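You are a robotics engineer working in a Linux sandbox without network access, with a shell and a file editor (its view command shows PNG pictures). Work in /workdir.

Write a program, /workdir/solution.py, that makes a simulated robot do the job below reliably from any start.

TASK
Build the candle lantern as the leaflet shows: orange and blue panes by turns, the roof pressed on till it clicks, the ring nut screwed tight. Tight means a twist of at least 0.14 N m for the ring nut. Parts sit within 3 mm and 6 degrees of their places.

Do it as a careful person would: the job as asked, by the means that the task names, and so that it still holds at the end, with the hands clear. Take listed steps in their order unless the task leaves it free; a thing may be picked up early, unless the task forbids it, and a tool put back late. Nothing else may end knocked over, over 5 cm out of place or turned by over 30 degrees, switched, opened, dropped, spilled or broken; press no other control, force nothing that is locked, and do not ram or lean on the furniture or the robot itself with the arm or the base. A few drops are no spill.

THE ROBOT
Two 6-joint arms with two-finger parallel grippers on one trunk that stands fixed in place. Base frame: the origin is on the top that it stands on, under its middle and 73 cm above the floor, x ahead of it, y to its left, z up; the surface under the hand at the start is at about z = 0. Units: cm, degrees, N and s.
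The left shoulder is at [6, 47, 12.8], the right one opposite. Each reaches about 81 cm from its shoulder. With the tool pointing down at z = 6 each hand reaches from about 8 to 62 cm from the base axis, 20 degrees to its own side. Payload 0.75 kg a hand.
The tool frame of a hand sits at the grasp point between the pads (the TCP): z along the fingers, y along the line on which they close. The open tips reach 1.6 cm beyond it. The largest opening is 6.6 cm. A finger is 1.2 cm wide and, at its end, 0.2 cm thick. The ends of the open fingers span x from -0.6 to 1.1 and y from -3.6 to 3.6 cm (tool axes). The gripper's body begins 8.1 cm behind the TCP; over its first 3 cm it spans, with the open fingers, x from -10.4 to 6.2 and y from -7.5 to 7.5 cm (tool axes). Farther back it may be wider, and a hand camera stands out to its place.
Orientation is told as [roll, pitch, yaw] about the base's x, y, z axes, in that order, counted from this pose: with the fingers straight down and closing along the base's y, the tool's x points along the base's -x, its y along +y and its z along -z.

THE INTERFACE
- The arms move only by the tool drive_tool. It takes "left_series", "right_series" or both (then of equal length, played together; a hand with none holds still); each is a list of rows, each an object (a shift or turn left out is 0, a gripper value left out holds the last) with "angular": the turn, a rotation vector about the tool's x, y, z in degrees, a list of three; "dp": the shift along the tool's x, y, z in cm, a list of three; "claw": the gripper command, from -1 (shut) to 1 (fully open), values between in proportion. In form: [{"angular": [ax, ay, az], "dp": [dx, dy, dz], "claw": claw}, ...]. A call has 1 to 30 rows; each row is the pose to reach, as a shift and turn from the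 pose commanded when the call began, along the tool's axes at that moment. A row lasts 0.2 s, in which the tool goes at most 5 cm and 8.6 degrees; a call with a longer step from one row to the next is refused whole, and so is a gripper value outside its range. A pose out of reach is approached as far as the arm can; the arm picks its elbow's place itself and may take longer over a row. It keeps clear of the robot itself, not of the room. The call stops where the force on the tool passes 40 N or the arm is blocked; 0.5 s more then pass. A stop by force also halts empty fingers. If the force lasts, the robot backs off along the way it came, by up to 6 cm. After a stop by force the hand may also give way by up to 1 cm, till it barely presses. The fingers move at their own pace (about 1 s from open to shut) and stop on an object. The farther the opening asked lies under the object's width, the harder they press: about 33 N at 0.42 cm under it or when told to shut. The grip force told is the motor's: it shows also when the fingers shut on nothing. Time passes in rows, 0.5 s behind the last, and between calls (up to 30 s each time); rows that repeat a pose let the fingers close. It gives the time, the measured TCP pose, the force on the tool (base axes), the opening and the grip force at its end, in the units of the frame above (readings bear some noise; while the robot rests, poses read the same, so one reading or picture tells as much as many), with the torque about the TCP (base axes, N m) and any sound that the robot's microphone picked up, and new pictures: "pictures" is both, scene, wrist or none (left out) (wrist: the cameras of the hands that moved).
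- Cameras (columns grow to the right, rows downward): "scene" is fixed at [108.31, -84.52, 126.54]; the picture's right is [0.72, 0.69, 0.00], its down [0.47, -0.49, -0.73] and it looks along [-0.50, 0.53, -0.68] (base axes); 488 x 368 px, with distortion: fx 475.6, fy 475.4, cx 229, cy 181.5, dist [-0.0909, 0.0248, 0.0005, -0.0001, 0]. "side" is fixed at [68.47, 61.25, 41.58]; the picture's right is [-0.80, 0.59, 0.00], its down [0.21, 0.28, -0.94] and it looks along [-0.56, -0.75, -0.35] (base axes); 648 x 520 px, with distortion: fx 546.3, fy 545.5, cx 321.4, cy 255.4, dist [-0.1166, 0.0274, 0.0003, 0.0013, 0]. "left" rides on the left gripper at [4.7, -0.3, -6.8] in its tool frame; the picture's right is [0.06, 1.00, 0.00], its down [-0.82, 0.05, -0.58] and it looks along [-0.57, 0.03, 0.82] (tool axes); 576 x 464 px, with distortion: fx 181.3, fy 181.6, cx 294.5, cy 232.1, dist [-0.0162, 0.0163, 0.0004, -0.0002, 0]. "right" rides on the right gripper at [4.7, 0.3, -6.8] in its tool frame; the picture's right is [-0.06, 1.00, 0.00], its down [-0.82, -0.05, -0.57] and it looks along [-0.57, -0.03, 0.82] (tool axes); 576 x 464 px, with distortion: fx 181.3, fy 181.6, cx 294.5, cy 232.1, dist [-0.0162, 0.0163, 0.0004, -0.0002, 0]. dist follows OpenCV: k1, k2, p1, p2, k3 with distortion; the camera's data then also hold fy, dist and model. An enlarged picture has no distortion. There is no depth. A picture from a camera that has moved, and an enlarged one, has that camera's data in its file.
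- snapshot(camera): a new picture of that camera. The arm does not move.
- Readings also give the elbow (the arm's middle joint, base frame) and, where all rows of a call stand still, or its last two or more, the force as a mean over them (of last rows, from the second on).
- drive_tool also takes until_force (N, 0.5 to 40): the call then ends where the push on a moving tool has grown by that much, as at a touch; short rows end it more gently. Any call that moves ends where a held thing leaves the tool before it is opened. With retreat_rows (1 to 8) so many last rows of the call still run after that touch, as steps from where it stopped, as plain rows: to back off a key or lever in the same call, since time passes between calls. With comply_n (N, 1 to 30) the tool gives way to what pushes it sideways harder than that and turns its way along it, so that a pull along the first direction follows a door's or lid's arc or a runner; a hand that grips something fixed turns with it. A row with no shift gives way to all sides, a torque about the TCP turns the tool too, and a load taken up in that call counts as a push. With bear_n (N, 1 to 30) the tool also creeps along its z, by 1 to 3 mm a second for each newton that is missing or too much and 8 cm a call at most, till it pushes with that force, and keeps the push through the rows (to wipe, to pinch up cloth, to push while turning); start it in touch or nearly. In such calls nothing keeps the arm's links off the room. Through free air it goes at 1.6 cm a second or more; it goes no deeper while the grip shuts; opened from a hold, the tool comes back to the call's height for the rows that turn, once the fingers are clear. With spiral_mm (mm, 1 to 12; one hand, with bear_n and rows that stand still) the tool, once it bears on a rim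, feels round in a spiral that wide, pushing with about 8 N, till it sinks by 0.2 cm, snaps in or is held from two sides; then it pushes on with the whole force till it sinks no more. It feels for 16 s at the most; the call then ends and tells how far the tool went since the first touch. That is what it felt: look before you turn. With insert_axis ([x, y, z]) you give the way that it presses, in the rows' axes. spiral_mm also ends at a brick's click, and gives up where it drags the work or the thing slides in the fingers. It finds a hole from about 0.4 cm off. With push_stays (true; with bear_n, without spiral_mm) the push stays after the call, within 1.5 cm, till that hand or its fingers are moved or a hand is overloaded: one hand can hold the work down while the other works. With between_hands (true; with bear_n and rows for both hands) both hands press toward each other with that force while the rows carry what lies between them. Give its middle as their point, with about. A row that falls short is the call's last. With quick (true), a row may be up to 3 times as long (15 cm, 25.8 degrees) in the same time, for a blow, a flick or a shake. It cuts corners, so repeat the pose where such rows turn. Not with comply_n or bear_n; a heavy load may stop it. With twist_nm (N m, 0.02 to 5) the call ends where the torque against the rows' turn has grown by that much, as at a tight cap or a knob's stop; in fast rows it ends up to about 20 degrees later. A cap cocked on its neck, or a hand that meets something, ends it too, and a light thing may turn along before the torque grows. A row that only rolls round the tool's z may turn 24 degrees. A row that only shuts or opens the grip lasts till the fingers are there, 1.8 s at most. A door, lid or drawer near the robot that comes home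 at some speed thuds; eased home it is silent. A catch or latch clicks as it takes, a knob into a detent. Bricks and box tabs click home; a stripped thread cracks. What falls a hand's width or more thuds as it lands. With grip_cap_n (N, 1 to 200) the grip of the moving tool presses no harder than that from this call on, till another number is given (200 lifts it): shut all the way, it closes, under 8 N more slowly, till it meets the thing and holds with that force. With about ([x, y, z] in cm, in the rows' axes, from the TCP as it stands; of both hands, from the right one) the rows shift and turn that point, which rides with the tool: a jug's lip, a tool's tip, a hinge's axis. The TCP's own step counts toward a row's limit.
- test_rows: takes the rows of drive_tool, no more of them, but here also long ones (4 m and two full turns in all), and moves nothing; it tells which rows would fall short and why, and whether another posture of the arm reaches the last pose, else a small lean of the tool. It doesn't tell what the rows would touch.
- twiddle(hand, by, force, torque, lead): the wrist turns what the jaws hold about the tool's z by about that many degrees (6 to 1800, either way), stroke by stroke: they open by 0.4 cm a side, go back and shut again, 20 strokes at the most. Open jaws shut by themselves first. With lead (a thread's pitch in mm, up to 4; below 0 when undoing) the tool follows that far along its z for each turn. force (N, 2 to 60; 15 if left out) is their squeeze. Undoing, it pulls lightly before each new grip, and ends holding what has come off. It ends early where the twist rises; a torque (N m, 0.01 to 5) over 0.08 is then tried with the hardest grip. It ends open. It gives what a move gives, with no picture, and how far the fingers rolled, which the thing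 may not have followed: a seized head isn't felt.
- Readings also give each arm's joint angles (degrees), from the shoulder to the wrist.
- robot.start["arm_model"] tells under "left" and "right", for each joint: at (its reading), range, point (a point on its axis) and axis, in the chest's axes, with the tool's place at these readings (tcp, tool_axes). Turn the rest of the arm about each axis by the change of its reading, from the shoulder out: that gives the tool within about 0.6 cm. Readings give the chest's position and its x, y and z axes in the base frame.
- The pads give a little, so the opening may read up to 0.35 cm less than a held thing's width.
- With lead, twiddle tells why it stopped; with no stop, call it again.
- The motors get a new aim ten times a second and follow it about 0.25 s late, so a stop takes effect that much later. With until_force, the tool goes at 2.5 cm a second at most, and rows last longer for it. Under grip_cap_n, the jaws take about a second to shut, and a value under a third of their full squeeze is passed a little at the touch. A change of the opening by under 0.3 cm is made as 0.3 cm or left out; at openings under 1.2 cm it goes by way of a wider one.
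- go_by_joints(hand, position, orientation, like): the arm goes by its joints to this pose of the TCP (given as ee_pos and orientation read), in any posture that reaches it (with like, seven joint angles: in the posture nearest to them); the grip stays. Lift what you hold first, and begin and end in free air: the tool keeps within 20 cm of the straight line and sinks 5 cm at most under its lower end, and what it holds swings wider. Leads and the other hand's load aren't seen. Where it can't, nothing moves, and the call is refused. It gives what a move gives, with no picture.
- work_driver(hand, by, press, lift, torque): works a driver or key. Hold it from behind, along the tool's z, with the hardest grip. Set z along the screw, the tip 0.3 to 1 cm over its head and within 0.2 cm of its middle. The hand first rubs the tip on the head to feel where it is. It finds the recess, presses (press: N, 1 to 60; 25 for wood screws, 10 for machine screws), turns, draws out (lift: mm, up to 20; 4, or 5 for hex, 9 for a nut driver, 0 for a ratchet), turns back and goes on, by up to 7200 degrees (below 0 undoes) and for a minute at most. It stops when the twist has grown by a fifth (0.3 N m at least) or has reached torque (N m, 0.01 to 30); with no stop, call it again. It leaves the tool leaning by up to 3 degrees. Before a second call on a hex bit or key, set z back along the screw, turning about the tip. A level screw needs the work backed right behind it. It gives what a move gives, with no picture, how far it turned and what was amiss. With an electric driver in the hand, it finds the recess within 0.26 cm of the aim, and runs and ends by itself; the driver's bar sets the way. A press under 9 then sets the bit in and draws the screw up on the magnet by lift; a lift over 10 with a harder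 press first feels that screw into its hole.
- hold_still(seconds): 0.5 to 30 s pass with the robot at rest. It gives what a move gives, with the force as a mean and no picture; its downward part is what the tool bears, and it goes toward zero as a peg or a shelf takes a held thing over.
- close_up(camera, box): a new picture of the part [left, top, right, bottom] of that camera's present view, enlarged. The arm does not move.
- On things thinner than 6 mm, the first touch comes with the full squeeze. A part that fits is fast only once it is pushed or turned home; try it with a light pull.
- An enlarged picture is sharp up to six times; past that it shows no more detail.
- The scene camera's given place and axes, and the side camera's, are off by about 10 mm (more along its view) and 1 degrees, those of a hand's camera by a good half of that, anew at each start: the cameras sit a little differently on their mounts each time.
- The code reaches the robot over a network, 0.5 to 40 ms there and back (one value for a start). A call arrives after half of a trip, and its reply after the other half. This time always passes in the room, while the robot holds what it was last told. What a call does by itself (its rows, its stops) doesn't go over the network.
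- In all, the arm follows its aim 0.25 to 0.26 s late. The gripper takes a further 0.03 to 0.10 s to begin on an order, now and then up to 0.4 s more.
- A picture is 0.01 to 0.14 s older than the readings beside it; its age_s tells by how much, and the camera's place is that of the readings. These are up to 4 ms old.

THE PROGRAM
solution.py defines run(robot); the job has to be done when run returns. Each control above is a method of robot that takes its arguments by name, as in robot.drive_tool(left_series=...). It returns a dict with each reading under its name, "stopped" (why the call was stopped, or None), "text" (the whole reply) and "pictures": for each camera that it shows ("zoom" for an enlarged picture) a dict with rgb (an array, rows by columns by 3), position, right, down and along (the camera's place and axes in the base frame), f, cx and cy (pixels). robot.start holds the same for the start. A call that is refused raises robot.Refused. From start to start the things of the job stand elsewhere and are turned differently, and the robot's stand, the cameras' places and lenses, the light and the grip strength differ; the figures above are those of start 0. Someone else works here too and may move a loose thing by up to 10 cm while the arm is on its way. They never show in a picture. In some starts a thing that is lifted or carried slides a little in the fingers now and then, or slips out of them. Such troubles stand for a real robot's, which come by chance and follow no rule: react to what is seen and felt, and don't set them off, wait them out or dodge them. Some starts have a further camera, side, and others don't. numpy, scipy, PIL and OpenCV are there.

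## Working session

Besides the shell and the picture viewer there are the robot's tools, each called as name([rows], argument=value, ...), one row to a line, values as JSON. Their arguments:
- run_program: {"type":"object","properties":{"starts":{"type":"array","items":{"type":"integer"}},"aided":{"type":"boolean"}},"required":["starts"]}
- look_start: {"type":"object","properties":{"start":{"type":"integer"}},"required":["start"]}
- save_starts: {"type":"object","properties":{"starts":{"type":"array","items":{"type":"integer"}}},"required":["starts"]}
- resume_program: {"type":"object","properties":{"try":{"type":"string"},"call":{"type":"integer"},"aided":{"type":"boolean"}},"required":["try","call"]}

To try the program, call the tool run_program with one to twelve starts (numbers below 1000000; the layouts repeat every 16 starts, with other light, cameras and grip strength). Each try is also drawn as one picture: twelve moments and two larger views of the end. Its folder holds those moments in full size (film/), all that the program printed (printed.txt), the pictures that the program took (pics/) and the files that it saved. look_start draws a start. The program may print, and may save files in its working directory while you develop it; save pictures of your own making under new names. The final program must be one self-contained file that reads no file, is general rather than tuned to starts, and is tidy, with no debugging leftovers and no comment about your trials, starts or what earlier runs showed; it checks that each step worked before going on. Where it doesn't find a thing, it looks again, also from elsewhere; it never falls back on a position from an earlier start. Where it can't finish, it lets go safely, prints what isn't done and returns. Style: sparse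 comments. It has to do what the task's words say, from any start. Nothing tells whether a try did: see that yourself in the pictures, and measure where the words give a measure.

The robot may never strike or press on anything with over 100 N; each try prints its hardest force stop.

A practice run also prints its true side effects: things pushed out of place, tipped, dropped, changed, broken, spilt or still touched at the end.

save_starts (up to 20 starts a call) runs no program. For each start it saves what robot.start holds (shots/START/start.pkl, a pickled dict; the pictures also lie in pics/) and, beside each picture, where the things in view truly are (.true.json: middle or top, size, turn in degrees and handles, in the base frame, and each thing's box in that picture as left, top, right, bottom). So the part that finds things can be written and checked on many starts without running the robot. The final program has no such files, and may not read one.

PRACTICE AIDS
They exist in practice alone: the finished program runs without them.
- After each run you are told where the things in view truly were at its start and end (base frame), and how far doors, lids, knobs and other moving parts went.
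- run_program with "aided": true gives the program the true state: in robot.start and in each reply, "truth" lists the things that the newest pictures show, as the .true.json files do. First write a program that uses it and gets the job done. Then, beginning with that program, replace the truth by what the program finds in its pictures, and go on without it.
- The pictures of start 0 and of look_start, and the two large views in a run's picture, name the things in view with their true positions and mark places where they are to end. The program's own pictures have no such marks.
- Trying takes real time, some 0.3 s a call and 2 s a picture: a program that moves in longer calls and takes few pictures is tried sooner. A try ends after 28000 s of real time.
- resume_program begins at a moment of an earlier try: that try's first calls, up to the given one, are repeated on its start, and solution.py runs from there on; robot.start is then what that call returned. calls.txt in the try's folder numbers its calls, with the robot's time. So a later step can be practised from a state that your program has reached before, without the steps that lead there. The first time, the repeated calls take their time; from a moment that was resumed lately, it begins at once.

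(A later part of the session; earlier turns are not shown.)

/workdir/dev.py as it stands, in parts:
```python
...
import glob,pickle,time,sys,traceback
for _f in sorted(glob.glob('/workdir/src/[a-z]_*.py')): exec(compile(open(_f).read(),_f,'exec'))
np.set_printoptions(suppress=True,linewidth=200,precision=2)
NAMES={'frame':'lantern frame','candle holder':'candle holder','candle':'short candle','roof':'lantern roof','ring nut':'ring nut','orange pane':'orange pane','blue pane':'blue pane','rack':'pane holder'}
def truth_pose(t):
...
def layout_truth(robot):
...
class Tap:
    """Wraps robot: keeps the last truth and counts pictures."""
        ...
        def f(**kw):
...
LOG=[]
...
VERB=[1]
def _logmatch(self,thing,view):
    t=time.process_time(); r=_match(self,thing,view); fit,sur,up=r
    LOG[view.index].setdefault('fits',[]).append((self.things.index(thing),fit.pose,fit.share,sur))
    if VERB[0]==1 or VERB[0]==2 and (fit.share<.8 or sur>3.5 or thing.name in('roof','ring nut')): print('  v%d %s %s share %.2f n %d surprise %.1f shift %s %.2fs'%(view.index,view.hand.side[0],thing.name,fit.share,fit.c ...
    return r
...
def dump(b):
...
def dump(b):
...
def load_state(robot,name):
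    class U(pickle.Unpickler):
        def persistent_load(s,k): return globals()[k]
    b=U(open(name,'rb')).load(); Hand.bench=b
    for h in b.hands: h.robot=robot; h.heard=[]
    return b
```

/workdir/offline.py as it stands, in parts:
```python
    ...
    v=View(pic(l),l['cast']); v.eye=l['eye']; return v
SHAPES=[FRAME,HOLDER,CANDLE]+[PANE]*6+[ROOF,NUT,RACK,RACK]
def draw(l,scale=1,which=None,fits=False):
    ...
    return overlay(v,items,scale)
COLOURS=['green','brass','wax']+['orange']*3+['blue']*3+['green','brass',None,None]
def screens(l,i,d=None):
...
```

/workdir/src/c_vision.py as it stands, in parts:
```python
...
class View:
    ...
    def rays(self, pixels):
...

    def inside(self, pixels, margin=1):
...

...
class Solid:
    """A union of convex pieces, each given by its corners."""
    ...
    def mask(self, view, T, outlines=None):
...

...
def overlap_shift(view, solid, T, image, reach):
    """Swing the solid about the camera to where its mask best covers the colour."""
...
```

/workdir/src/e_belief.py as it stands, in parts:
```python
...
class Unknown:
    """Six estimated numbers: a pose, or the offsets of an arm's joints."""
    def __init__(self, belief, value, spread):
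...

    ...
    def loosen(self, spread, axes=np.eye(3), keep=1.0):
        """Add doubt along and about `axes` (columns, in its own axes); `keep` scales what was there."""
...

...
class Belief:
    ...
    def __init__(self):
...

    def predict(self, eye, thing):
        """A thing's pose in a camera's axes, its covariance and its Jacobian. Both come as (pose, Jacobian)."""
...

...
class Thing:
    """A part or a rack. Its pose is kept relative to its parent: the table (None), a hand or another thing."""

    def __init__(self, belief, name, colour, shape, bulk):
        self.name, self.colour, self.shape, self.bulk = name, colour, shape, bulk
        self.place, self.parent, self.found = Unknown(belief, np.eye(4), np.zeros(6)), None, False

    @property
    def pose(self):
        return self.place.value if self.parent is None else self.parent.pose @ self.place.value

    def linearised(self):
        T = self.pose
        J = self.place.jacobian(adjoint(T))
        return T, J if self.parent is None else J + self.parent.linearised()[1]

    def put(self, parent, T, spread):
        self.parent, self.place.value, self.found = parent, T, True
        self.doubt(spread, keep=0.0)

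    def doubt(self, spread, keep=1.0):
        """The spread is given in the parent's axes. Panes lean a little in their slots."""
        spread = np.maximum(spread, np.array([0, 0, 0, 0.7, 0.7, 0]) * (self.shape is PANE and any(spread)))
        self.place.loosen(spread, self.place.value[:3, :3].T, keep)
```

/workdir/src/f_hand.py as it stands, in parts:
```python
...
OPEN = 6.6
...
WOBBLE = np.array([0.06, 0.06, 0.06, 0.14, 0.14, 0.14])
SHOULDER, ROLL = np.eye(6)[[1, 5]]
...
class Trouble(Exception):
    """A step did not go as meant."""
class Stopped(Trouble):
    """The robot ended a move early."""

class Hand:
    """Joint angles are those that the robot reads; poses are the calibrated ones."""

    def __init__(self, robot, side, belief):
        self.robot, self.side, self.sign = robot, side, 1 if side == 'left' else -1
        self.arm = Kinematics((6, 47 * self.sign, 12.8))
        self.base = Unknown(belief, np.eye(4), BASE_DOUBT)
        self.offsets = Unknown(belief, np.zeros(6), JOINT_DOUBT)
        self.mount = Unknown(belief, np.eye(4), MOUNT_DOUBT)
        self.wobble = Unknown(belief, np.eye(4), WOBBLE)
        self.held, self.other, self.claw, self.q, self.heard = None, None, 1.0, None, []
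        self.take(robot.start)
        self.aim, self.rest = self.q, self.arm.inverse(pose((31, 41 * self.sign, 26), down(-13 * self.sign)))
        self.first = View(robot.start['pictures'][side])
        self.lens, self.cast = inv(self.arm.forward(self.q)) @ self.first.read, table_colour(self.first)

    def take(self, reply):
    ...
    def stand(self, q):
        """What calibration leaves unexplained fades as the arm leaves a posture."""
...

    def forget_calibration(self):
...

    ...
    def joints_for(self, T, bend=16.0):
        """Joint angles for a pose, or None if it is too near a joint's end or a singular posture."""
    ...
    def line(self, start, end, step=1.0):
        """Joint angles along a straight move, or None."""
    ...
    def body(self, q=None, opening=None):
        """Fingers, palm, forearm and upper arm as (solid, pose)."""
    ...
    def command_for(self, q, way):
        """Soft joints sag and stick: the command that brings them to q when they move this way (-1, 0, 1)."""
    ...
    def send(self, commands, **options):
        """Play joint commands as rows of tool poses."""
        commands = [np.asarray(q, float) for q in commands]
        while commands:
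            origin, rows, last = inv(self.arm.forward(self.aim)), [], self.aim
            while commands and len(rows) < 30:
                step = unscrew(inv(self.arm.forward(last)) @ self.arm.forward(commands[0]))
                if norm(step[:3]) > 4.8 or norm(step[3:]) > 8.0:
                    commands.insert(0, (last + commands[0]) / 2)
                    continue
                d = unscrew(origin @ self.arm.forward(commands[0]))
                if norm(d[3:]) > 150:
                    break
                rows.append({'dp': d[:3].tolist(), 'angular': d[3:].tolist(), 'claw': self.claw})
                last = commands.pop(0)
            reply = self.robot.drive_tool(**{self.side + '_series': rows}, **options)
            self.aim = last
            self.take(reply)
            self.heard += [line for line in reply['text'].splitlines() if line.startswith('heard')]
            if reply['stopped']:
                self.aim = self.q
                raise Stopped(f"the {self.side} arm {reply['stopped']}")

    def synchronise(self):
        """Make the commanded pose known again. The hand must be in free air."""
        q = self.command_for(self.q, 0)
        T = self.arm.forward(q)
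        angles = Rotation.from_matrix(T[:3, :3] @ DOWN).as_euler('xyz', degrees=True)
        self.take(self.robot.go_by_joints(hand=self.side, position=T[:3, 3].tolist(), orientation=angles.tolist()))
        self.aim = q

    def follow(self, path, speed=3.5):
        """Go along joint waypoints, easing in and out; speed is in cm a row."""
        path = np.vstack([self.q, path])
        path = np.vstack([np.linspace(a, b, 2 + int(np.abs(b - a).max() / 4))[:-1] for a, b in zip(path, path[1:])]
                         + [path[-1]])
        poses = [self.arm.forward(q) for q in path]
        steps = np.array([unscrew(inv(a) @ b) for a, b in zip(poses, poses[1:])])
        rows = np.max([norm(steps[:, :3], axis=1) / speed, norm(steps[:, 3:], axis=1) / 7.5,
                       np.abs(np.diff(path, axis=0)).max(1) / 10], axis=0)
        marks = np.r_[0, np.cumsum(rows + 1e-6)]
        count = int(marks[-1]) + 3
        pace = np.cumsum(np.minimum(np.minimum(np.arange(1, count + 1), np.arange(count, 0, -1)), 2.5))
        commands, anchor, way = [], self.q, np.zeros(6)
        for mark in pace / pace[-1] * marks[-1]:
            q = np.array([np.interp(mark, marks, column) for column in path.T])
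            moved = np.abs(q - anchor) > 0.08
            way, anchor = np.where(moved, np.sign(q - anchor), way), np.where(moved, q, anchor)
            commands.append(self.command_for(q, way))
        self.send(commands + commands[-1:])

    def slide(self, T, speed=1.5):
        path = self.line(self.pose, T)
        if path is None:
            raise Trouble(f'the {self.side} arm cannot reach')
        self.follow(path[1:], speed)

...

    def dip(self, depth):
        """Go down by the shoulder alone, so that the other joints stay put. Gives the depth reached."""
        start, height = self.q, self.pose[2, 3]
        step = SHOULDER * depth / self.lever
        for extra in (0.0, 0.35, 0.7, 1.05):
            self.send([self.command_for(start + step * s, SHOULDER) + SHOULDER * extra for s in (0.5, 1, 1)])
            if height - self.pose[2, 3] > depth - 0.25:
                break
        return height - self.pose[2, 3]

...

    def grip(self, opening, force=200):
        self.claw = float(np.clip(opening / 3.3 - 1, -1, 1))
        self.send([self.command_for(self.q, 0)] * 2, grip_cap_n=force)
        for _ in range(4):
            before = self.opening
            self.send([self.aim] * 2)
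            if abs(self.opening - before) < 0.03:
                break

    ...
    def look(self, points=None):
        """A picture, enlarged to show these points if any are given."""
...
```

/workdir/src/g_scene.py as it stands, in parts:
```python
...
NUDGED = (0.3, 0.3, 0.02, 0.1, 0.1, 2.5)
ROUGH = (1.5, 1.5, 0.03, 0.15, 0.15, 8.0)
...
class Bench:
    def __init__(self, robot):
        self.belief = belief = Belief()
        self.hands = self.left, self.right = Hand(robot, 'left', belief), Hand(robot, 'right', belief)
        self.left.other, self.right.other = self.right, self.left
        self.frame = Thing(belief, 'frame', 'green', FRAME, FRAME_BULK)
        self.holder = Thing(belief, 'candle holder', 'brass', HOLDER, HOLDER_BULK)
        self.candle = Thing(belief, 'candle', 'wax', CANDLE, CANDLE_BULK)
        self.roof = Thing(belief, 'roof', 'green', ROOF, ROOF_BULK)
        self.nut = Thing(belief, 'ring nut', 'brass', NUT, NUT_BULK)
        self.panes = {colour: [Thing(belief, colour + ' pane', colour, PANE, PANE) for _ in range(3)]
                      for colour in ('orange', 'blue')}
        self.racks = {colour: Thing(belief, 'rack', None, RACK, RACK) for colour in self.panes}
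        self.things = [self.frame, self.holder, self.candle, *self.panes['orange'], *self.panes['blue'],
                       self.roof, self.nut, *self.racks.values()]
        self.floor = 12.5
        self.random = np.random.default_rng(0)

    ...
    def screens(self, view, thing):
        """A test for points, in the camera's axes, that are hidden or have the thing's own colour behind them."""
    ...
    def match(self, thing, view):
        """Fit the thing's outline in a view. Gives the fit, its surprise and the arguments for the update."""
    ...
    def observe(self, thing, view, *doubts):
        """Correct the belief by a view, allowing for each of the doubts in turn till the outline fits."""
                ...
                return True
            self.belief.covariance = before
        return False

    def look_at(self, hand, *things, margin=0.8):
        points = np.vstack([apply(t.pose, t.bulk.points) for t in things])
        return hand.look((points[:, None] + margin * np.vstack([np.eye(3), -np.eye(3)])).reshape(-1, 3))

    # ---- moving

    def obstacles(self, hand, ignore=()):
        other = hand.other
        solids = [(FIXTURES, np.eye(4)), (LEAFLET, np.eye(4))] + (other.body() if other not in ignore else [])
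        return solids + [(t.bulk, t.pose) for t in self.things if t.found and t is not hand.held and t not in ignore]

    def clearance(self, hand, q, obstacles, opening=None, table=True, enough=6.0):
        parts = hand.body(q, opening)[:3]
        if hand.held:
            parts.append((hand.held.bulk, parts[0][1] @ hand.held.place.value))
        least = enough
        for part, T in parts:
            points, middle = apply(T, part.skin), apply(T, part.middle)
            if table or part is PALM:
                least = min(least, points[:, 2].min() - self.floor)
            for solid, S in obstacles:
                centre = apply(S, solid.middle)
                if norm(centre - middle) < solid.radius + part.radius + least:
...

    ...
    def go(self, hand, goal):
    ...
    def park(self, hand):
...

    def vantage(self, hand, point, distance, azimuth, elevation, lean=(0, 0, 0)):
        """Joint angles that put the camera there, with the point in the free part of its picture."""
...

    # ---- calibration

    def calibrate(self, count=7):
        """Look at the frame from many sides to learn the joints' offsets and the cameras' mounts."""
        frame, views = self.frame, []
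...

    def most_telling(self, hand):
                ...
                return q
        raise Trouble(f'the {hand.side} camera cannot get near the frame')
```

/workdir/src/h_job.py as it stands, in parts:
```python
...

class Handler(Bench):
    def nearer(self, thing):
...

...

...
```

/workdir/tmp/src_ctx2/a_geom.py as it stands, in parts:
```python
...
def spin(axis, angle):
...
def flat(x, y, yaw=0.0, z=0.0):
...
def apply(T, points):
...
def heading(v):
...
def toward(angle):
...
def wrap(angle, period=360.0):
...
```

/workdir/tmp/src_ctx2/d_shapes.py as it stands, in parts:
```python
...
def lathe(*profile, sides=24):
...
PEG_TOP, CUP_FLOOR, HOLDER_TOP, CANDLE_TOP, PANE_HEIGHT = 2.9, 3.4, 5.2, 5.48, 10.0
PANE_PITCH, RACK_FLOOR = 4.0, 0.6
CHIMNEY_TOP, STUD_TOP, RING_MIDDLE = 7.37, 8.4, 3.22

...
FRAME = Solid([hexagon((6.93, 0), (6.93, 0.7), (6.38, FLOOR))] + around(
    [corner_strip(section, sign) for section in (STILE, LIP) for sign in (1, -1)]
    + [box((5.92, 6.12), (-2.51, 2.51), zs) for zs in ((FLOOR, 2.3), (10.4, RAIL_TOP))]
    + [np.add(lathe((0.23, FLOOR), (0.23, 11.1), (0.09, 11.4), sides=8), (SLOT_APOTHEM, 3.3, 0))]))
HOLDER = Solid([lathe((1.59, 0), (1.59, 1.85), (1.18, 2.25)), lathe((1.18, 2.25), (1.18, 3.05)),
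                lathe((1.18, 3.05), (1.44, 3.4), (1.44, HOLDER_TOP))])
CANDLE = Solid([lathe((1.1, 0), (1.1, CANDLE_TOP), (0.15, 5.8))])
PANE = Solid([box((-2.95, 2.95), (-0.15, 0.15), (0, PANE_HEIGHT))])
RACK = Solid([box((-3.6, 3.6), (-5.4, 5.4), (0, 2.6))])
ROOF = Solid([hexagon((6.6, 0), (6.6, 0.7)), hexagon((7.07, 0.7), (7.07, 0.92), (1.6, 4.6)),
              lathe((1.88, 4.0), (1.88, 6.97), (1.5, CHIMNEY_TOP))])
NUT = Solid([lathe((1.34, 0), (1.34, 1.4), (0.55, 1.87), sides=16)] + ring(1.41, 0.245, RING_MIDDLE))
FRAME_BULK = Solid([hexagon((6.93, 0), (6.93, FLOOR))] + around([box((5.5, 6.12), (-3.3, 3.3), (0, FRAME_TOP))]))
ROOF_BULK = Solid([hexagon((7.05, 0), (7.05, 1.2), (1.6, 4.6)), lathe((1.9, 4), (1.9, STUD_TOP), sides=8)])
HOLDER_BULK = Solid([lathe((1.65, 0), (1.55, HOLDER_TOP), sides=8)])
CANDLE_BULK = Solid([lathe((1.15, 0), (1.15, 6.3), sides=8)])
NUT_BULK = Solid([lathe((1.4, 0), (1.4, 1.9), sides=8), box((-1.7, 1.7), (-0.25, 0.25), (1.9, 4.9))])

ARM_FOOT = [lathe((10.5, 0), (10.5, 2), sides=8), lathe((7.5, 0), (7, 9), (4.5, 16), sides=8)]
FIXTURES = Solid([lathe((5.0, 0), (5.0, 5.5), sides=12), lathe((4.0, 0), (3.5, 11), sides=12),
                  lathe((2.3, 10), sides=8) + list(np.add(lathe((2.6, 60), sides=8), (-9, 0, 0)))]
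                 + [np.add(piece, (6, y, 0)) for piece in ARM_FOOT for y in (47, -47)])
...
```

```bash
cd /workdir
python - <<'E'
s=open('src/d_shapes.py').read()
s=s.replace("CHIMNEY_TOP, STUD_TOP, RING_MIDDLE = 7.37, 8.4, 3.22","ROOF_SEAT, CHIMNEY_TOP, STUD_TOP, RING_MIDDLE = 10.7, 7.37, 8.4, 3.22")
s=s.replace('''ARM_FOOT =''','''Kind = namedtuple('Kind', 'name colour shape bulk rests')


def standing(yaws, z=0.0):
    return [flat(0, 0, yaw, z) for yaw in yaws]


def lying(shape, radius, yaws=range(0, 360, 20), rolls=(0,)):
    laid = pose((-shape.middle[2], 0, radius), np.c_[Y, Z, X])
    return [spin(Z, yaw) @ laid @ spin(Z, roll) for yaw in yaws for roll in rolls]


KINDS = [Kind('frame', 'green', FRAME, FRAME_BULK, standing(range(0, 60, 10))),
         Kind('roof', 'green', ROOF, ROOF_BULK, standing(range(0, 60, 10))),
         Kind('candle holder', 'brass', HOLDER, HOLDER_BULK, standing([0]) + lying(HOLDER, 1.55)),
         Kind('ring nut', 'brass', NUT, NUT_BULK, standing(range(0, 180, 30)) + lying(NUT, 1.35, rolls=(0, -40, 40))),
         Kind('candle', 'wax', CANDLE, CANDLE_BULK, standing([0]) + lying(CANDLE, 1.1))]
PANE_RESTS = standing(range(0, 180, 12), RACK_FLOOR) + lying(PANE, 0.15, range(0, 180, 12))

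ARM_FOOT =''')
open('src/d_shapes.py','w').write(s)

s=open('src/e_belief.py').read()
s=s.replace('''    def __init__(self, belief, name, colour, shape, bulk):
        self.name, self.colour, self.shape, self.bulk = name, colour, shape, bulk
        self.place, self.parent, self.found = Unknown(belief, np.eye(4), np.zeros(6)), None, False
''','''    def __init__(self, belief, kind):
        self.name, self.colour, self.shape, self.bulk, self.rests = kind
        self.place, self.parent, self.found = Unknown(belief, np.eye(4), np.zeros(6)), None, False
        self.slot = None
''')
s=s.replace('''    def linearised(self):
        T = self.pose
''','''    @property
    def middle(self):
        return apply(self.pose, self.shape.middle)

    @property
    def upright(self):
        return self.pose[2, 2] > 0.8

    def linearised(self):
        T = self.pose
''')
a=s.index("    def doubt(self")
s=s[:a]+'''    def doubt(self, spread, keep=1.0):
        """The spread is given in the parent's axes. Panes lean a little in their slots, and the nut rocks and rolls."""
        self.place.loosen(spread, self.place.value[:3, :3].T, keep)
        if any(spread) and self.shape is PANE:
            self.place.loosen((0, 0, 0, 0.7, 0.4, 0))
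        if any(spread) and self.shape is NUT:
            self.place.loosen((0, 0.12, 0, 2, 0, 2 * spread[5] if self.parent is None else 0))
'''
open('src/e_belief.py','w').write(s)

s=open('src/f_hand.py').read()
s=s.replace('''            reply = self.robot.drive_tool(**{self.side + '_series': rows}, **options)
            self.aim = last
            self.take(reply)
            self.heard += [line for line in reply['text'].splitlines() if line.startswith('heard')]
            if reply['stopped']:
                self.aim = self.q
                raise Stopped(f"the {self.side} arm {reply['stopped']}")
''','''            self.call(self.robot.drive_tool, last, **{self.side + '_series': rows}, **options)

    def call(self, control, aim, **arguments):
        try:
            reply = control(**arguments)
        except self.robot.Refused as refusal:
            raise Trouble(f'the {self.side} arm refused: {refusal}') from None
        self.take(reply)
        self.heard += ''.join(line for line in reply['text'].splitlines() if line.startswith('heard'))
        self.aim = self.q if reply['stopped'] else aim
        if reply['stopped']:
            raise Stopped(f"the {self.side} arm {reply['stopped']}")
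''')
s=s.replace("self.heard = None, None, 1.0, None, []","self.heard = None, None, 1.0, None, ''")
s=s.replace('''        self.take(self.robot.go_by_joints(hand=self.side, position=T[:3, 3].tolist(), orientation=angles.tolist()))
        self.aim = q
''','''        self.call(self.robot.go_by_joints, q, hand=self.side, position=T[:3, 3].tolist(), orientation=angles.tolist())
''')
s=s.replace("def follow(self, path, speed=3.5):","def follow(self, path, speed=3.5, **options):").replace("self.send(commands + commands[-1:])","self.send(commands + commands[-1:], **options)")
s=s.replace("def slide(self, T, speed=1.5):","def slide(self, T, speed=1.5, **options):").replace("self.follow(path[1:], speed)","self.follow(path[1:], speed, **options)")
a=s.index("    def dip("); b=s.index("    def grip(")
s=s[:a]+'''    def rise(self, height):
        """Go straight up, as far of the way as the arm reaches."""
        for share in (1.0, 0.7, 0.4):
            path = self.line(self.pose, pose(Z * height * share) @ self.pose)
            if path is not None:
                return self.follow(path[1:], 1.5)

    def dip(self, depth):
        """Go down by the shoulder alone, so that the other joints stay put."""
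        start, height = self.q, self.pose[2, 3]
        step = SHOULDER * np.degrees(depth / norm(self.pose[:2, 3] - self.arm.shoulder[:2]))
        for extra in (0.0, 0.35, 0.7, 1.05):
            self.send([self.command_for(start + step * s, SHOULDER) + SHOULDER * extra for s in (0.5, 1, 1)])
            if height - self.pose[2, 3] > depth - 0.2 or self.force[2] > 14:
                break

    def press(self, done, limit):
        """Bear down, little by little, till done() or up to a force. Tells whether it is done."""
        start, roll = self.pose, ROLL * (self.aim - self.q)
        for depth in np.arange(0.3, 5.0, 0.35):
            q = self.joints_for(pose(-Z * depth) @ start, bend=5.0)
            if done() or self.force[2] > limit or q is None:
                break
            self.send([self.command_for(q, SHOULDER) + roll] * 3)
        return done()

'''+s[b:]
open('src/f_hand.py','w').write(s)

s=open('src/g_scene.py').read()
a=s.index("        self.frame = Thing("); b=s.index("        self.random =")
s=s[:a]+'''        self.things = [Thing(belief, kind) for kind in KINDS]
        self.frame, self.roof, self.holder, self.nut, self.candle = self.things
        self.panes, self.racks = {}, {}
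        for colour in ('orange', 'blue'):
            self.panes[colour] = [Thing(belief, Kind(colour + ' pane', colour, PANE, PANE, PANE_RESTS)) for _ in range(3)]
            self.racks[colour] = Thing(belief, Kind('rack', None, RACK, RACK, []))
            self.things += [*self.panes[colour], self.racks[colour]]
            for k, pane in enumerate(self.panes[colour]):
                pane.slot = pose((0, PANE_PITCH * (k - 1), RACK_FLOOR))
        self.stand_in = Thing(belief, KINDS[0])
'''+s[b:]
s=s.replace('''    # ---- moving
''','''    # ---- moving

    @property
    def floor(self):
        """The hands stay above any thing whose place is not known."""
        return max([0] + [t.bulk.points[:, 2].max() + 1 for t in self.things if not t.found and t.colour])
''')
s=s.replace("least = min(least, points[:, 2].min() - self.floor)","least = min(least, points[:, 2].min() - (self.floor if table else 0))")
a=s.index("    # ---- calibration")
s=s[:a].rstrip()+'\n'
open('src/g_scene.py','w').write(s)
E
git -C /workdir status >/dev/null 2>&1; mv src/h_job.py src/i_handle.py
cat > src/h_search.py <<'E'


# ---------------------------------------------------------------- finding things, and calibrating on the frame

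WORK_AREA = np.array([(-13, -52), (43, 52)])
LOOKOUTS = [(22, -4), (20, -28), (5, -16), (4, 18), (22, 24), (24, 6), (0, -30), (32, -16), (2, 32), (32, 16), (12, 0)]


class Searcher(Bench):
    def blobs(self, view, thing):
        """Places on the table where the picture has an unexplained patch of the thing's colour and about its size."""
        eye = view.hand.eye(view.q)[0]
        patches = view.colour(thing.colour) > 0.5
        if thing.colour == 'brass':
            patches &= view.colour('orange') < 0.5
        known = [(FIXTURES, np.eye(4))] + [(t.shape, t.pose) for t in self.things if t.found]
        for solid, T in known + view.hand.body(view.q, view.opening)[:1]:
            patches &= cv2.dilate(solid.mask(view, inv(eye) @ T), np.ones((5, 5))) == 0
        patches = cv2.morphologyEx(patches.astype(np.uint8), cv2.MORPH_CLOSE, np.ones((3, 3)))
        _, _, stats, centres = cv2.connectedComponentsWithStats(patches)
        places, rest = [], thing.rests[-1] if thing is self.nut else thing.rests[0]
        for area, centre in zip(stats[1:, cv2.CC_STAT_AREA], centres[1:]):
            ray = eye[:3, :3] @ view.rays(centre)
            spot = eye[:3, 3] + ray * (apply(rest, thing.shape.middle)[2] - eye[2, 3]) / min(ray[2], -1e-3)
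            if area >= 12 and ray[2] < -0.55 * norm(ray) and ((spot[:2] > WORK_AREA[0]) & (spot[:2] < WORK_AREA[1])).all():
                sizes = [thing.shape.mask(view, inv(eye) @ flat(*spot[:2], yaw) @ rest).sum() for yaw in (0, 60, 120)]
                ratio = area / max(np.mean(sizes), 1)
                if 0.17 < ratio < 3:
                    places.append((abs(np.log(ratio)), spot))
        return [spot for _, spot in sorted(places, key=lambda place: place[0])[:3]]

    def recognise(self, view, thing, spot):
        """Try the ways in which the thing can rest near a spot. Gives the best as (worth, pose)."""
        eye, shape = view.hand.eye(view.q)[0], thing.shape
        image, guesses = view.colour(thing.colour), []
        reach = view.f * (1 + 0.5 * shape.radius) / norm(spot - eye[:3, 3])

        def grounded(rest, point):
            middle, ray = apply(rest, shape.middle), point - eye[:3, 3]
            return pose((eye[:3, 3] + ray * (middle[2] - eye[2, 3]) / ray[2] - middle)) @ rest

        for rest in thing.rests:
            T, gain = overlap_shift(view, shape, inv(eye) @ grounded(rest, spot), image, reach)
            guesses.append((gain + 1e9 * (len(thing.rests) > 1 and rest[2, 2] > 0.8 and shape in (CANDLE, HOLDER)),
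                            grounded(rest, apply(eye @ T, shape.middle))))
        guesses = [T for _, T in sorted(guesses, key=lambda guess: -guess[0])[:4]]
        if shape is CANDLE:
            guesses.append(grounded(pose(Z * 2.5), spot) @ pose(-Z * 2.5))
        best = 0.0, None
        for T in guesses:
            thing.put(None, T, ROUGH)
            fit, surprise, _ = self.match(thing, view)
            worth = fit.share * min(1.0, self.filled(view, thing, fit.pose) / 0.6) * (surprise < 5 and fit.count > 25)
            best = max(best, (worth, grounded(T, apply(eye @ fit.pose, shape.middle)), fit.pose), key=lambda b: b[0])
        thing.found = False
        if best[1] is None:
            return best
        worth, T, seen = best
        flattest = X if T[2, 2] > 0.8 else Z
        yaw = heading((eye @ seen)[:3, :3] @ flattest) - heading(T[:3, :3] @ flattest)
        about = pose(apply(T, shape.middle))
        return worth, about @ spin(Z, yaw) @ inv(about) @ T

    def filled(self, view, thing, T):
        """How much of the thing's outline has its colour. Of a standing candle only the top is sure to be white."""
        shape = CANDLE_END if thing.shape is CANDLE and thing.upright else thing.shape
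        pixels = np.argwhere(shape.mask(view, T))[::7, ::-1]
        if len(pixels):
            pixels = pixels[~self.screens(view, thing)(view.rays(pixels) * apply(T, shape.middle)[2])]
        return view.colour(thing.colour)[pixels[:, 1], pixels[:, 0]].mean() if len(pixels) else 0.0

    def racked(self, pane):
        """The missing panes that were last in the same rack, and a stand-in for all of them together."""
        group = [p for p in self.panes[pane.colour] if p.slot is not None and not p.found]
        thing = self.stand_in
        thing.name, thing.colour = pane.name + 's', pane.colour
        thing.shape = thing.bulk = Solid([apply(p.slot, PANE.points) for p in group])
        rack = self.racks[pane.colour].pose
        thing.rests = standing(heading(rack[:3, 0]) + np.arange(-90, 90, 10))
        return group, thing

    def examine(self, hand, wanted):
        """Take a wide picture, and a close one of each patch that may be a missing thing."""
        wide, closer = hand.look(), []
        for thing in wanted:
            if thing.found:
                continue
            group, sought = self.racked(thing) if thing.slot is not None else ([], thing)
            if group and thing is not group[0]:
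                continue
            for spot in self.blobs(wide, sought):
                size = sought.shape.radius + 2
                view = next((v for v, at, s in closer if norm(at - spot) < 3 and s > size - 0.8), None)
                if view is None:
                    view = hand.look(spot + size * np.vstack([np.eye(3), -np.eye(3)]))
                    closer.append((view, spot, size))
                worth, T = self.recognise(view, sought, spot)
                if worth < 0.78:
                    continue
                sought.put(None, T, ROUGH)
                if self.observe(sought, view):
                    for pane in group:
                        pane.put(None, sought.pose @ pane.slot, NUDGED)
                        self.racks[pane.colour].put(None, sought.pose, NUDGED)
                    break
                sought.found = False

    def outlook(self, hand, spot):
        """A free posture from which the camera looks down on a spot, or None."""
        obstacles = self.obstacles(hand)
        options = [self.vantage(hand, np.r_[spot[:2], 3.0], self.random.uniform(27, 36), self.random.uniform(0, 360),
                                self.random.uniform(58, 80)) for _ in range(40)]
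        options = sorted((q for q in options if q is not None), key=lambda q: abs(q[3]) + norm(q - hand.q) / 6)
        return next((q for q in options if self.clearance(hand, q, obstacles) > 3.5), None)

    def find(self, *wanted, near=()):
        """Look from one place after another till the things are found."""
        for spot in [*near, *LOOKOUTS, *LOOKOUTS]:
            if all(thing.found for thing in wanted):
                return
            for hand in sorted(self.hands, key=lambda h: (h.held is not None, -h.sign * spot[1])):
                q = self.outlook(hand, spot)
                if q is None:
                    self.park(hand.other)
                    q = self.outlook(hand, spot)
                if q is not None:
                    if norm(hand.other.pose[:2, 3] - spot[:2]) < 22:
                        self.park(hand.other)
                    if hand.held is None:
                        hand.grip(OPEN)
                    self.go(hand, q)
                    self.examine(hand, wanted)
                    break
        for thing in wanted:
            if not thing.found:
                raise Lost(f'the {thing.name} is not to be found')

    def find_again(self, thing):
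        """Search for a thing that is not where it was thought to be, beginning there."""
        spot = thing.middle
        for lost in self.panes[thing.colour] if thing.slot is not None else [thing]:
            lost.found &= lost is not thing and lost.slot is None
        self.find(thing, near=[spot] + [spot + 6 * toward(angle) for angle in (0, 120, 240)])

    def calibrate(self, count=7):
        """Look at the frame from many sides to learn the joints' offsets and the cameras' mounts."""
        frame, views, places = self.frame, [], []
        for hand in self.hands[::-1]:
            self.park(hand.other)
            good = misses = 0
            for _ in range(3 * count):
                self.go(hand, self.most_telling(hand))
                view = self.look_at(hand, frame, margin=1.5 if good else 4)
                if self.observe(frame, view):
                    views.append((view, len(places)))
                    good, misses = good + 1, 0
                elif misses:
                    places.append(frame.pose)
                    self.find_again(frame)
                    misses = 0
                else:
                    misses = 1
                if good == count:
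                    break
            else:
                raise Trouble(f'the {hand.side} camera does not make out the frame')
        places.append(frame.pose)
        postures = [hand.q for hand in self.hands]
        for hand in self.hands:
            hand.forget_calibration()
        for k, place in enumerate(places):
            frame.put(None, flat(*place[:2, 3], heading(place[:3, 0])), ROUGH)
            for view in (view for view, at in views if at == k):
                view.hand.stand(view.q)
                self.observe(frame, view)
        for hand, q in zip(self.hands, postures):
            hand.stand(q)

    def most_telling(self, hand):
        corners, obstacles, options = apply(self.frame.pose, FRAME_BULK.points), self.obstacles(hand), []
        for _ in range(300):
            q = self.vantage(hand, self.frame.middle, self.random.uniform(20, 34), self.random.uniform(0, 360),
                             self.random.uniform(35, 75), self.random.uniform(-1, 1, 3) * [15, 15, 35])
            if q is not None and abs(q[3]) < 45 and hand.first.inside(hand.pixels(corners, q), 25).all():
                spread = self.belief.predict(hand.eye(q), self.frame.linearised())[1]
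                gain = np.linalg.slogdet(spread + np.diag(WOBBLE ** 2))[1]
                options.append((gain - 0.004 * norm(q - hand.q), q))
        for _, q in sorted(options, key=lambda option: -option[0]):
            if self.clearance(hand, q, obstacles) > 3.5:
                return q
        raise Trouble(f'the {hand.side} camera cannot get near the frame')
E
python - <<'E'
s=open('src/d_shapes.py').read()
s=s.replace("PANE = Solid(","CANDLE_END = Solid([lathe((1.1, CANDLE_TOP - 0.1), (1.1, CANDLE_TOP))])\nPANE = Solid(")
open('src/d_shapes.py','w').write(s)
s=open('src/f_hand.py').read()
s=s.replace('''class Hand:''','''class Lost(Trouble):
    """A thing is nowhere to be seen."""


class Hand:''')
open('src/f_hand.py','w').write(s)
s=open('src/i_handle.py').read()
s=s.replace("class Handler(Bench)","class Handler(Searcher)")
open('src/i_handle.py','w').write(s)
s=open('dev.py').read()
s=s.replace("LOG[view.index].setdefault('fits',[]).append((self.things.index(thing),fit.pose,fit.share,sur))","LOG[view.index].setdefault('fits',[]).append((self.things.index(thing) if thing in self.things else 13,fit.pose,float(fit.share),float(sur)))")
s=s.replace("h.heard=[]","h.heard=''")
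open('dev.py','w').write(s)
s=open('offline.py').read()
s=s.replace("SHAPES=[FRAME,HOLDER,CANDLE]+[PANE]*6+[ROOF,NUT,RACK,RACK]","TRIO=Solid([apply(pose((0,4*k,.6)),PANE.points) for k in(-1,0,1)])\nSHAPES=[FRAME,ROOF,HOLDER,NUT,CANDLE]+([PANE]*3+[RACK])*2+[TRIO]  # runs >= 020")
s=s.replace("COLOURS=['green','brass','wax']+['orange']*3+['blue']*3+['green','brass',None,None]","COLOURS=['green','green','brass','brass','wax']+['orange']*3+[None]+['blue']*3+[None]")
open('offline.py','w').write(s)
E
cat >> dev.py <<'E'
def errors(b,truth):
    out=[]
    for th in b.things:
        c=[t for t in truth if t['name']==NAMES[th.name]]
        if not th.found: out.append(th.name+' MISSING'); continue
        if not c: continue
        t=min(c,key=lambda t:norm(np.subtract(t['centre'],th.middle))); T=truth_pose(t); e=norm(apply(T,th.shape.middle)-th.middle)
        per={'frame':60,'roof':60,'ring nut':360}.get(th.name,180); ax=2 if th.name=='ring nut' else 0
        a=0 if 'candle' in th.name else wrap(heading(T[:3,ax])-heading(th.pose[:3,ax]),per)
        if e>.45 or abs(a)>4 or abs(T[2,2]-th.pose[2,2])>.3: out.append('%s %.1f %.0f%s'%(th.name,e,a,'' if th.upright else ' lying'))
    return out
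E
cat > solution.py <<'E'
import sys; sys.path.insert(0,'/workdir')
from dev import *
def run(robot):
    robot=Tap(robot); b=Handler(robot); VERB[0]=0
    try:
        for h in b.hands: h.synchronise()
        b.find(b.frame); print('frame',len(LOG),'views')
        b.calibrate(); print('cal',len(LOG),'views; missed',[i for i,l in enumerate(LOG) if l.get('fits') and max(f[2] for f in l['fits'])<.75])
        b.find(b.roof,*b.panes['orange'],*b.panes['blue'],b.holder,b.nut,b.candle)
    except Exception: traceback.print_exc(file=sys.stdout,limit=-2)
    print(len(LOG),'views; cpu %.0f'%time.process_time(),errors(b,layout_truth(robot)))
    dump(b)
E
```

```text
(no output)
```

run_program(starts=[1,4,8,12], aided=true)

```text
start 1: the program ran to its end; ended at 118 s after 66 calls; force stops 0; side effects: none; picture: runs/020_start1/film.png
truly, at the start (base frame, cm): lantern frame middle [14.6, -5.1, 5.8], turned 86.0 degrees; candle holder middle [27.4, -18.7, 2.6], turned -49.0 degrees; short candle middle [25.5, -0.7, 2.9], turned -159.0 degrees; orange pane middle [22.8, -37.7, 5.6], turned -166.0 degrees; orange pane middle [21.8, -33.8, 5.6], turned -166.0 degrees; orange pane middle [20.9, -30.0, 5.6], turned -166.0 degrees; blue pane middle [26.7, 17.2, 5.6], turned -143.0 degrees; blue pane middle [24.3, 20.4, 5.6], turned -143.0 degrees; blue pane middle [21.9, 23.6, 5.6], turned -143.0 degrees; lantern roof middle [5.5, 16.9, 4.2], turned 88.0 degrees; ring nut middle [17.7, -22.2, 1.4], turned 171.0 degrees; pane holder middle [24.4, 20.3, 1.3], turned 127.0 degrees; pane holder middle [21.8, -33.7, 1.3], turned 104.0 degrees
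truly, at the end (base frame, cm): lantern frame middle [14.6, -5.1, 5.8], turned 86.0 degrees; candle holder middle [27.4, -18.7, 2.6], turned -49.0 degrees; short candle middle [25.5, -0.7, 2.9], turned -159.0 degrees; orange pane middle [22.8, -37.7, 5.6], turned -166.0 degrees; orange pane middle [21.8, -33.8, 5.6], turned -166.0 degrees; orange pane middle [20.9, -30.0, 5.6], turned -166.0 degrees; blue pane middle [26.7, 17.2, 5.6], turned -143.0 degrees; blue pane middle [24.3, 20.4, 5.6], turned -143.0 degrees; blue pane middle [21.9, 23.6, 5.6], turned -143.0 degrees; lantern roof middle [5.5, 16.9, 4.2], turned 88.0 degrees; ring nut middle [17.7, -22.2, 1.4], turned 171.0 degrees; pane holder middle [24.4, 20.3, 1.3], turned 127.0 degrees; pane holder middle [21.8, -33.7, 1.3], turned 104.0 degrees; leaflet middle [-16.8, 1.4, 13.3], turned 89.0 degrees
frame 2 views
cal 16 views; missed []
28 views; cpu 11 ['blue pane 0.5 -0', 'blue pane 0.5 -0', 'blue pane 0.6 -0', 'rack 0.7 -0']

start 4: the program ran to its end; ended at 202 s after 143 calls; force stops 0; side effects: none; picture: runs/020_start4/film.png
truly, at the start (base frame, cm): lantern frame middle [17.8, -0.2, 5.8], turned -94.0 degrees; candle holder middle [6.4, -24.0, 2.6], turned 57.0 degrees; short candle middle [25.5, 13.6, 2.9], turned -166.0 degrees; orange pane middle [18.8, -27.6, 5.6], turned 180.0 degrees; orange pane middle [18.8, -23.6, 5.6], turned 180.0 degrees; orange pane middle [18.8, -19.6, 5.6], turned 180.0 degrees; blue pane middle [22.5, 24.1, 5.6], turned 169.0 degrees; blue pane middle [23.2, 28.0, 5.6], turned 169.0 degrees; blue pane middle [24.0, 32.0, 5.6], turned 169.0 degrees; lantern roof middle [-2.1, 17.7, 4.2], turned 93.0 degrees; ring nut middle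 [4.2, -15.3, 1.4], turned 96.0 degrees; pane holder middle [23.2, 27.9, 1.3], turned 79.0 degrees; pane holder middle [18.8, -23.5, 1.3], turned 90.0 degrees
truly, at the end (base frame, cm): lantern frame middle [17.8, -0.2, 5.8], turned -94.0 degrees; candle holder middle [6.4, -24.0, 2.6], turned 57.0 degrees; short candle middle [25.5, 13.6, 2.9], turned -166.0 degrees; orange pane middle [18.8, -27.6, 5.6], turned 180.0 degrees; orange pane middle [18.8, -23.6, 5.6], turned 180.0 degrees; orange pane middle [18.8, -19.6, 5.6], turned 180.0 degrees; blue pane middle [22.5, 24.1, 5.6], turned 169.0 degrees; blue pane middle [23.2, 28.0, 5.6], turned 169.0 degrees; blue pane middle [24.0, 32.0, 5.6], turned 169.0 degrees; lantern roof middle [-2.1, 17.7, 4.2], turned 93.0 degrees; ring nut middle [4.2, -15.3, 1.4], turned 96.0 degrees; pane holder middle [23.2, 27.9, 1.3], turned 79.0 degrees; pane holder middle [18.8, -23.5, 1.3], turned 90.0 degrees; leaflet middle [-21.9, 5.3, 13.3], turned 89.0 degrees
frame 2 views
cal 16 views; missed []
61 views; cpu 24 ['candle 40.6 0 lying']

start 8: the program ran to its end; ended at 146 s after 82 calls; force stops 0; side effects: none; picture: runs/020_start8/film.png
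truly, at the start (base frame, cm): lantern frame middle [26.3, 1.5, 5.8], turned -46.0 degrees; candle holder middle [5.3, -23.9, 2.6], turned 36.0 degrees; short candle middle [13.4, 23.1, 2.9], turned -123.0 degrees; orange pane middle [20.6, -30.4, 5.6], turned -171.0 degrees; orange pane middle [20.0, -26.4, 5.6], turned -171.0 degrees; orange pane middle [19.3, -22.5, 5.6], turned -171.0 degrees; blue pane middle [21.5, 20.9, 5.6], turned -174.0 degrees; blue pane middle [21.1, 24.9, 5.6], turned -174.0 degrees; blue pane middle [20.7, 28.9, 5.6], turned -174.0 degrees; lantern roof middle [-4.1, 26.8, 4.2], turned -5.0 degrees; ring nut middle [10.2, 2.2, 1.4], turned -143.0 degrees; pane holder middle [21.1, 24.7, 1.3], turned 96.0 degrees; pane holder middle [19.9, -26.3, 1.3], turned 99.0 degrees
truly, at the end (base frame, cm): lantern frame middle [19.7, -3.5, 5.8], turned -46.0 degrees; candle holder middle [5.3, -23.9, 2.6], turned 36.0 degrees; short candle middle [13.4, 23.1, 2.9], turned -123.0 degrees; orange pane middle [20.6, -30.4, 5.6], turned -171.0 degrees; orange pane middle [20.0, -26.4, 5.6], turned -171.0 degrees; orange pane middle [19.3, -22.5, 5.6], turned -171.0 degrees; blue pane middle [21.5, 20.9, 5.6], turned -174.0 degrees; blue pane middle [21.1, 24.9, 5.6], turned -174.0 degrees; blue pane middle [20.7, 28.9, 5.6], turned -174.0 degrees; lantern roof middle [-4.1, 26.8, 4.2], turned -5.0 degrees; ring nut middle [10.2, 2.2, 1.4], turned -143.0 degrees; pane holder middle [21.1, 24.7, 1.3], turned 96.0 degrees; pane holder middle [19.9, -26.3, 1.3], turned 99.0 degrees; leaflet middle [-15.7, -9.4, 13.3], turned 90.0 degrees
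frame 2 views
cal 20 views; missed [5, 6]
34 views; cpu 12 ['frame 8.2 1', 'roof 0.8 0', 'candle 9.3 0 lying', 'orange pane 4.3 1', 'rack 4.4 1', 'blue pane 0.6 1', 'blue pane 0.7 1', 'blue pane 0.7 1', 'rack 0.7 1']

start 12: the program ran to its end; ended at 122 s after 70 calls; force stops 0; side effects: none; picture: runs/020_start12/film.png
truly, at the start (base frame, cm): lantern frame middle [21.9, -4.8, 5.8], turned 171.0 degrees; candle holder middle [15.8, -36.3, 2.6], turned -108.0 degrees; short candle middle [14.0, 9.5, 2.9], turned -46.0 degrees; orange pane middle [14.6, -26.7, 5.6], turned -170.0 degrees; orange pane middle [13.9, -22.8, 5.6], turned -170.0 degrees; orange pane middle [13.2, -18.8, 5.6], turned -170.0 degrees; blue pane middle [25.7, 32.5, 5.6], turned 167.0 degrees; blue pane middle [26.6, 36.4, 5.6], turned 167.0 degrees; blue pane middle [27.5, 40.3, 5.6], turned 167.0 degrees; lantern roof middle [4.7, 26.4, 4.2], turned 96.0 degrees; ring nut middle [8.5, -5.4, 1.4], turned -33.0 degrees; pane holder middle [26.6, 36.3, 1.3], turned 77.0 degrees; pane holder middle [13.9, -22.6, 1.3], turned 100.0 degrees
truly, at the end (base frame, cm): lantern frame middle [21.9, -4.8, 5.8], turned 171.0 degrees; candle holder middle [15.8, -36.3, 2.6], turned -108.0 degrees; short candle middle [14.0, 9.5, 2.9], turned -46.0 degrees; orange pane middle [14.6, -26.7, 5.6], turned -170.0 degrees; orange pane middle [13.9, -22.8, 5.6], turned -170.0 degrees; orange pane middle [13.2, -18.8, 5.6], turned -170.0 degrees; blue pane middle [25.7, 32.5, 5.6], turned 167.0 degrees; blue pane middle [26.6, 36.4, 5.6], turned 167.0 degrees; blue pane middle [27.5, 40.3, 5.6], turned 167.0 degrees; lantern roof middle [4.7, 26.4, 4.2], turned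 96.0 degrees; ring nut middle [8.5, -5.4, 1.4], turned -33.0 degrees; pane holder middle [13.9, -22.6, 1.3], turned 100.0 degrees; pane holder middle [26.6, 36.3, 1.3], turned 77.0 degrees; leaflet middle [-17.3, 5.6, 13.3], turned 91.0 degrees
frame 2 views
cal 16 views; missed []
28 views; cpu 11 ['roof 0.5 -1', 'blue pane 0.7 -0', 'blue pane 0.7 -0', 'blue pane 4.7 -0', 'rack 4.8 -0']
```

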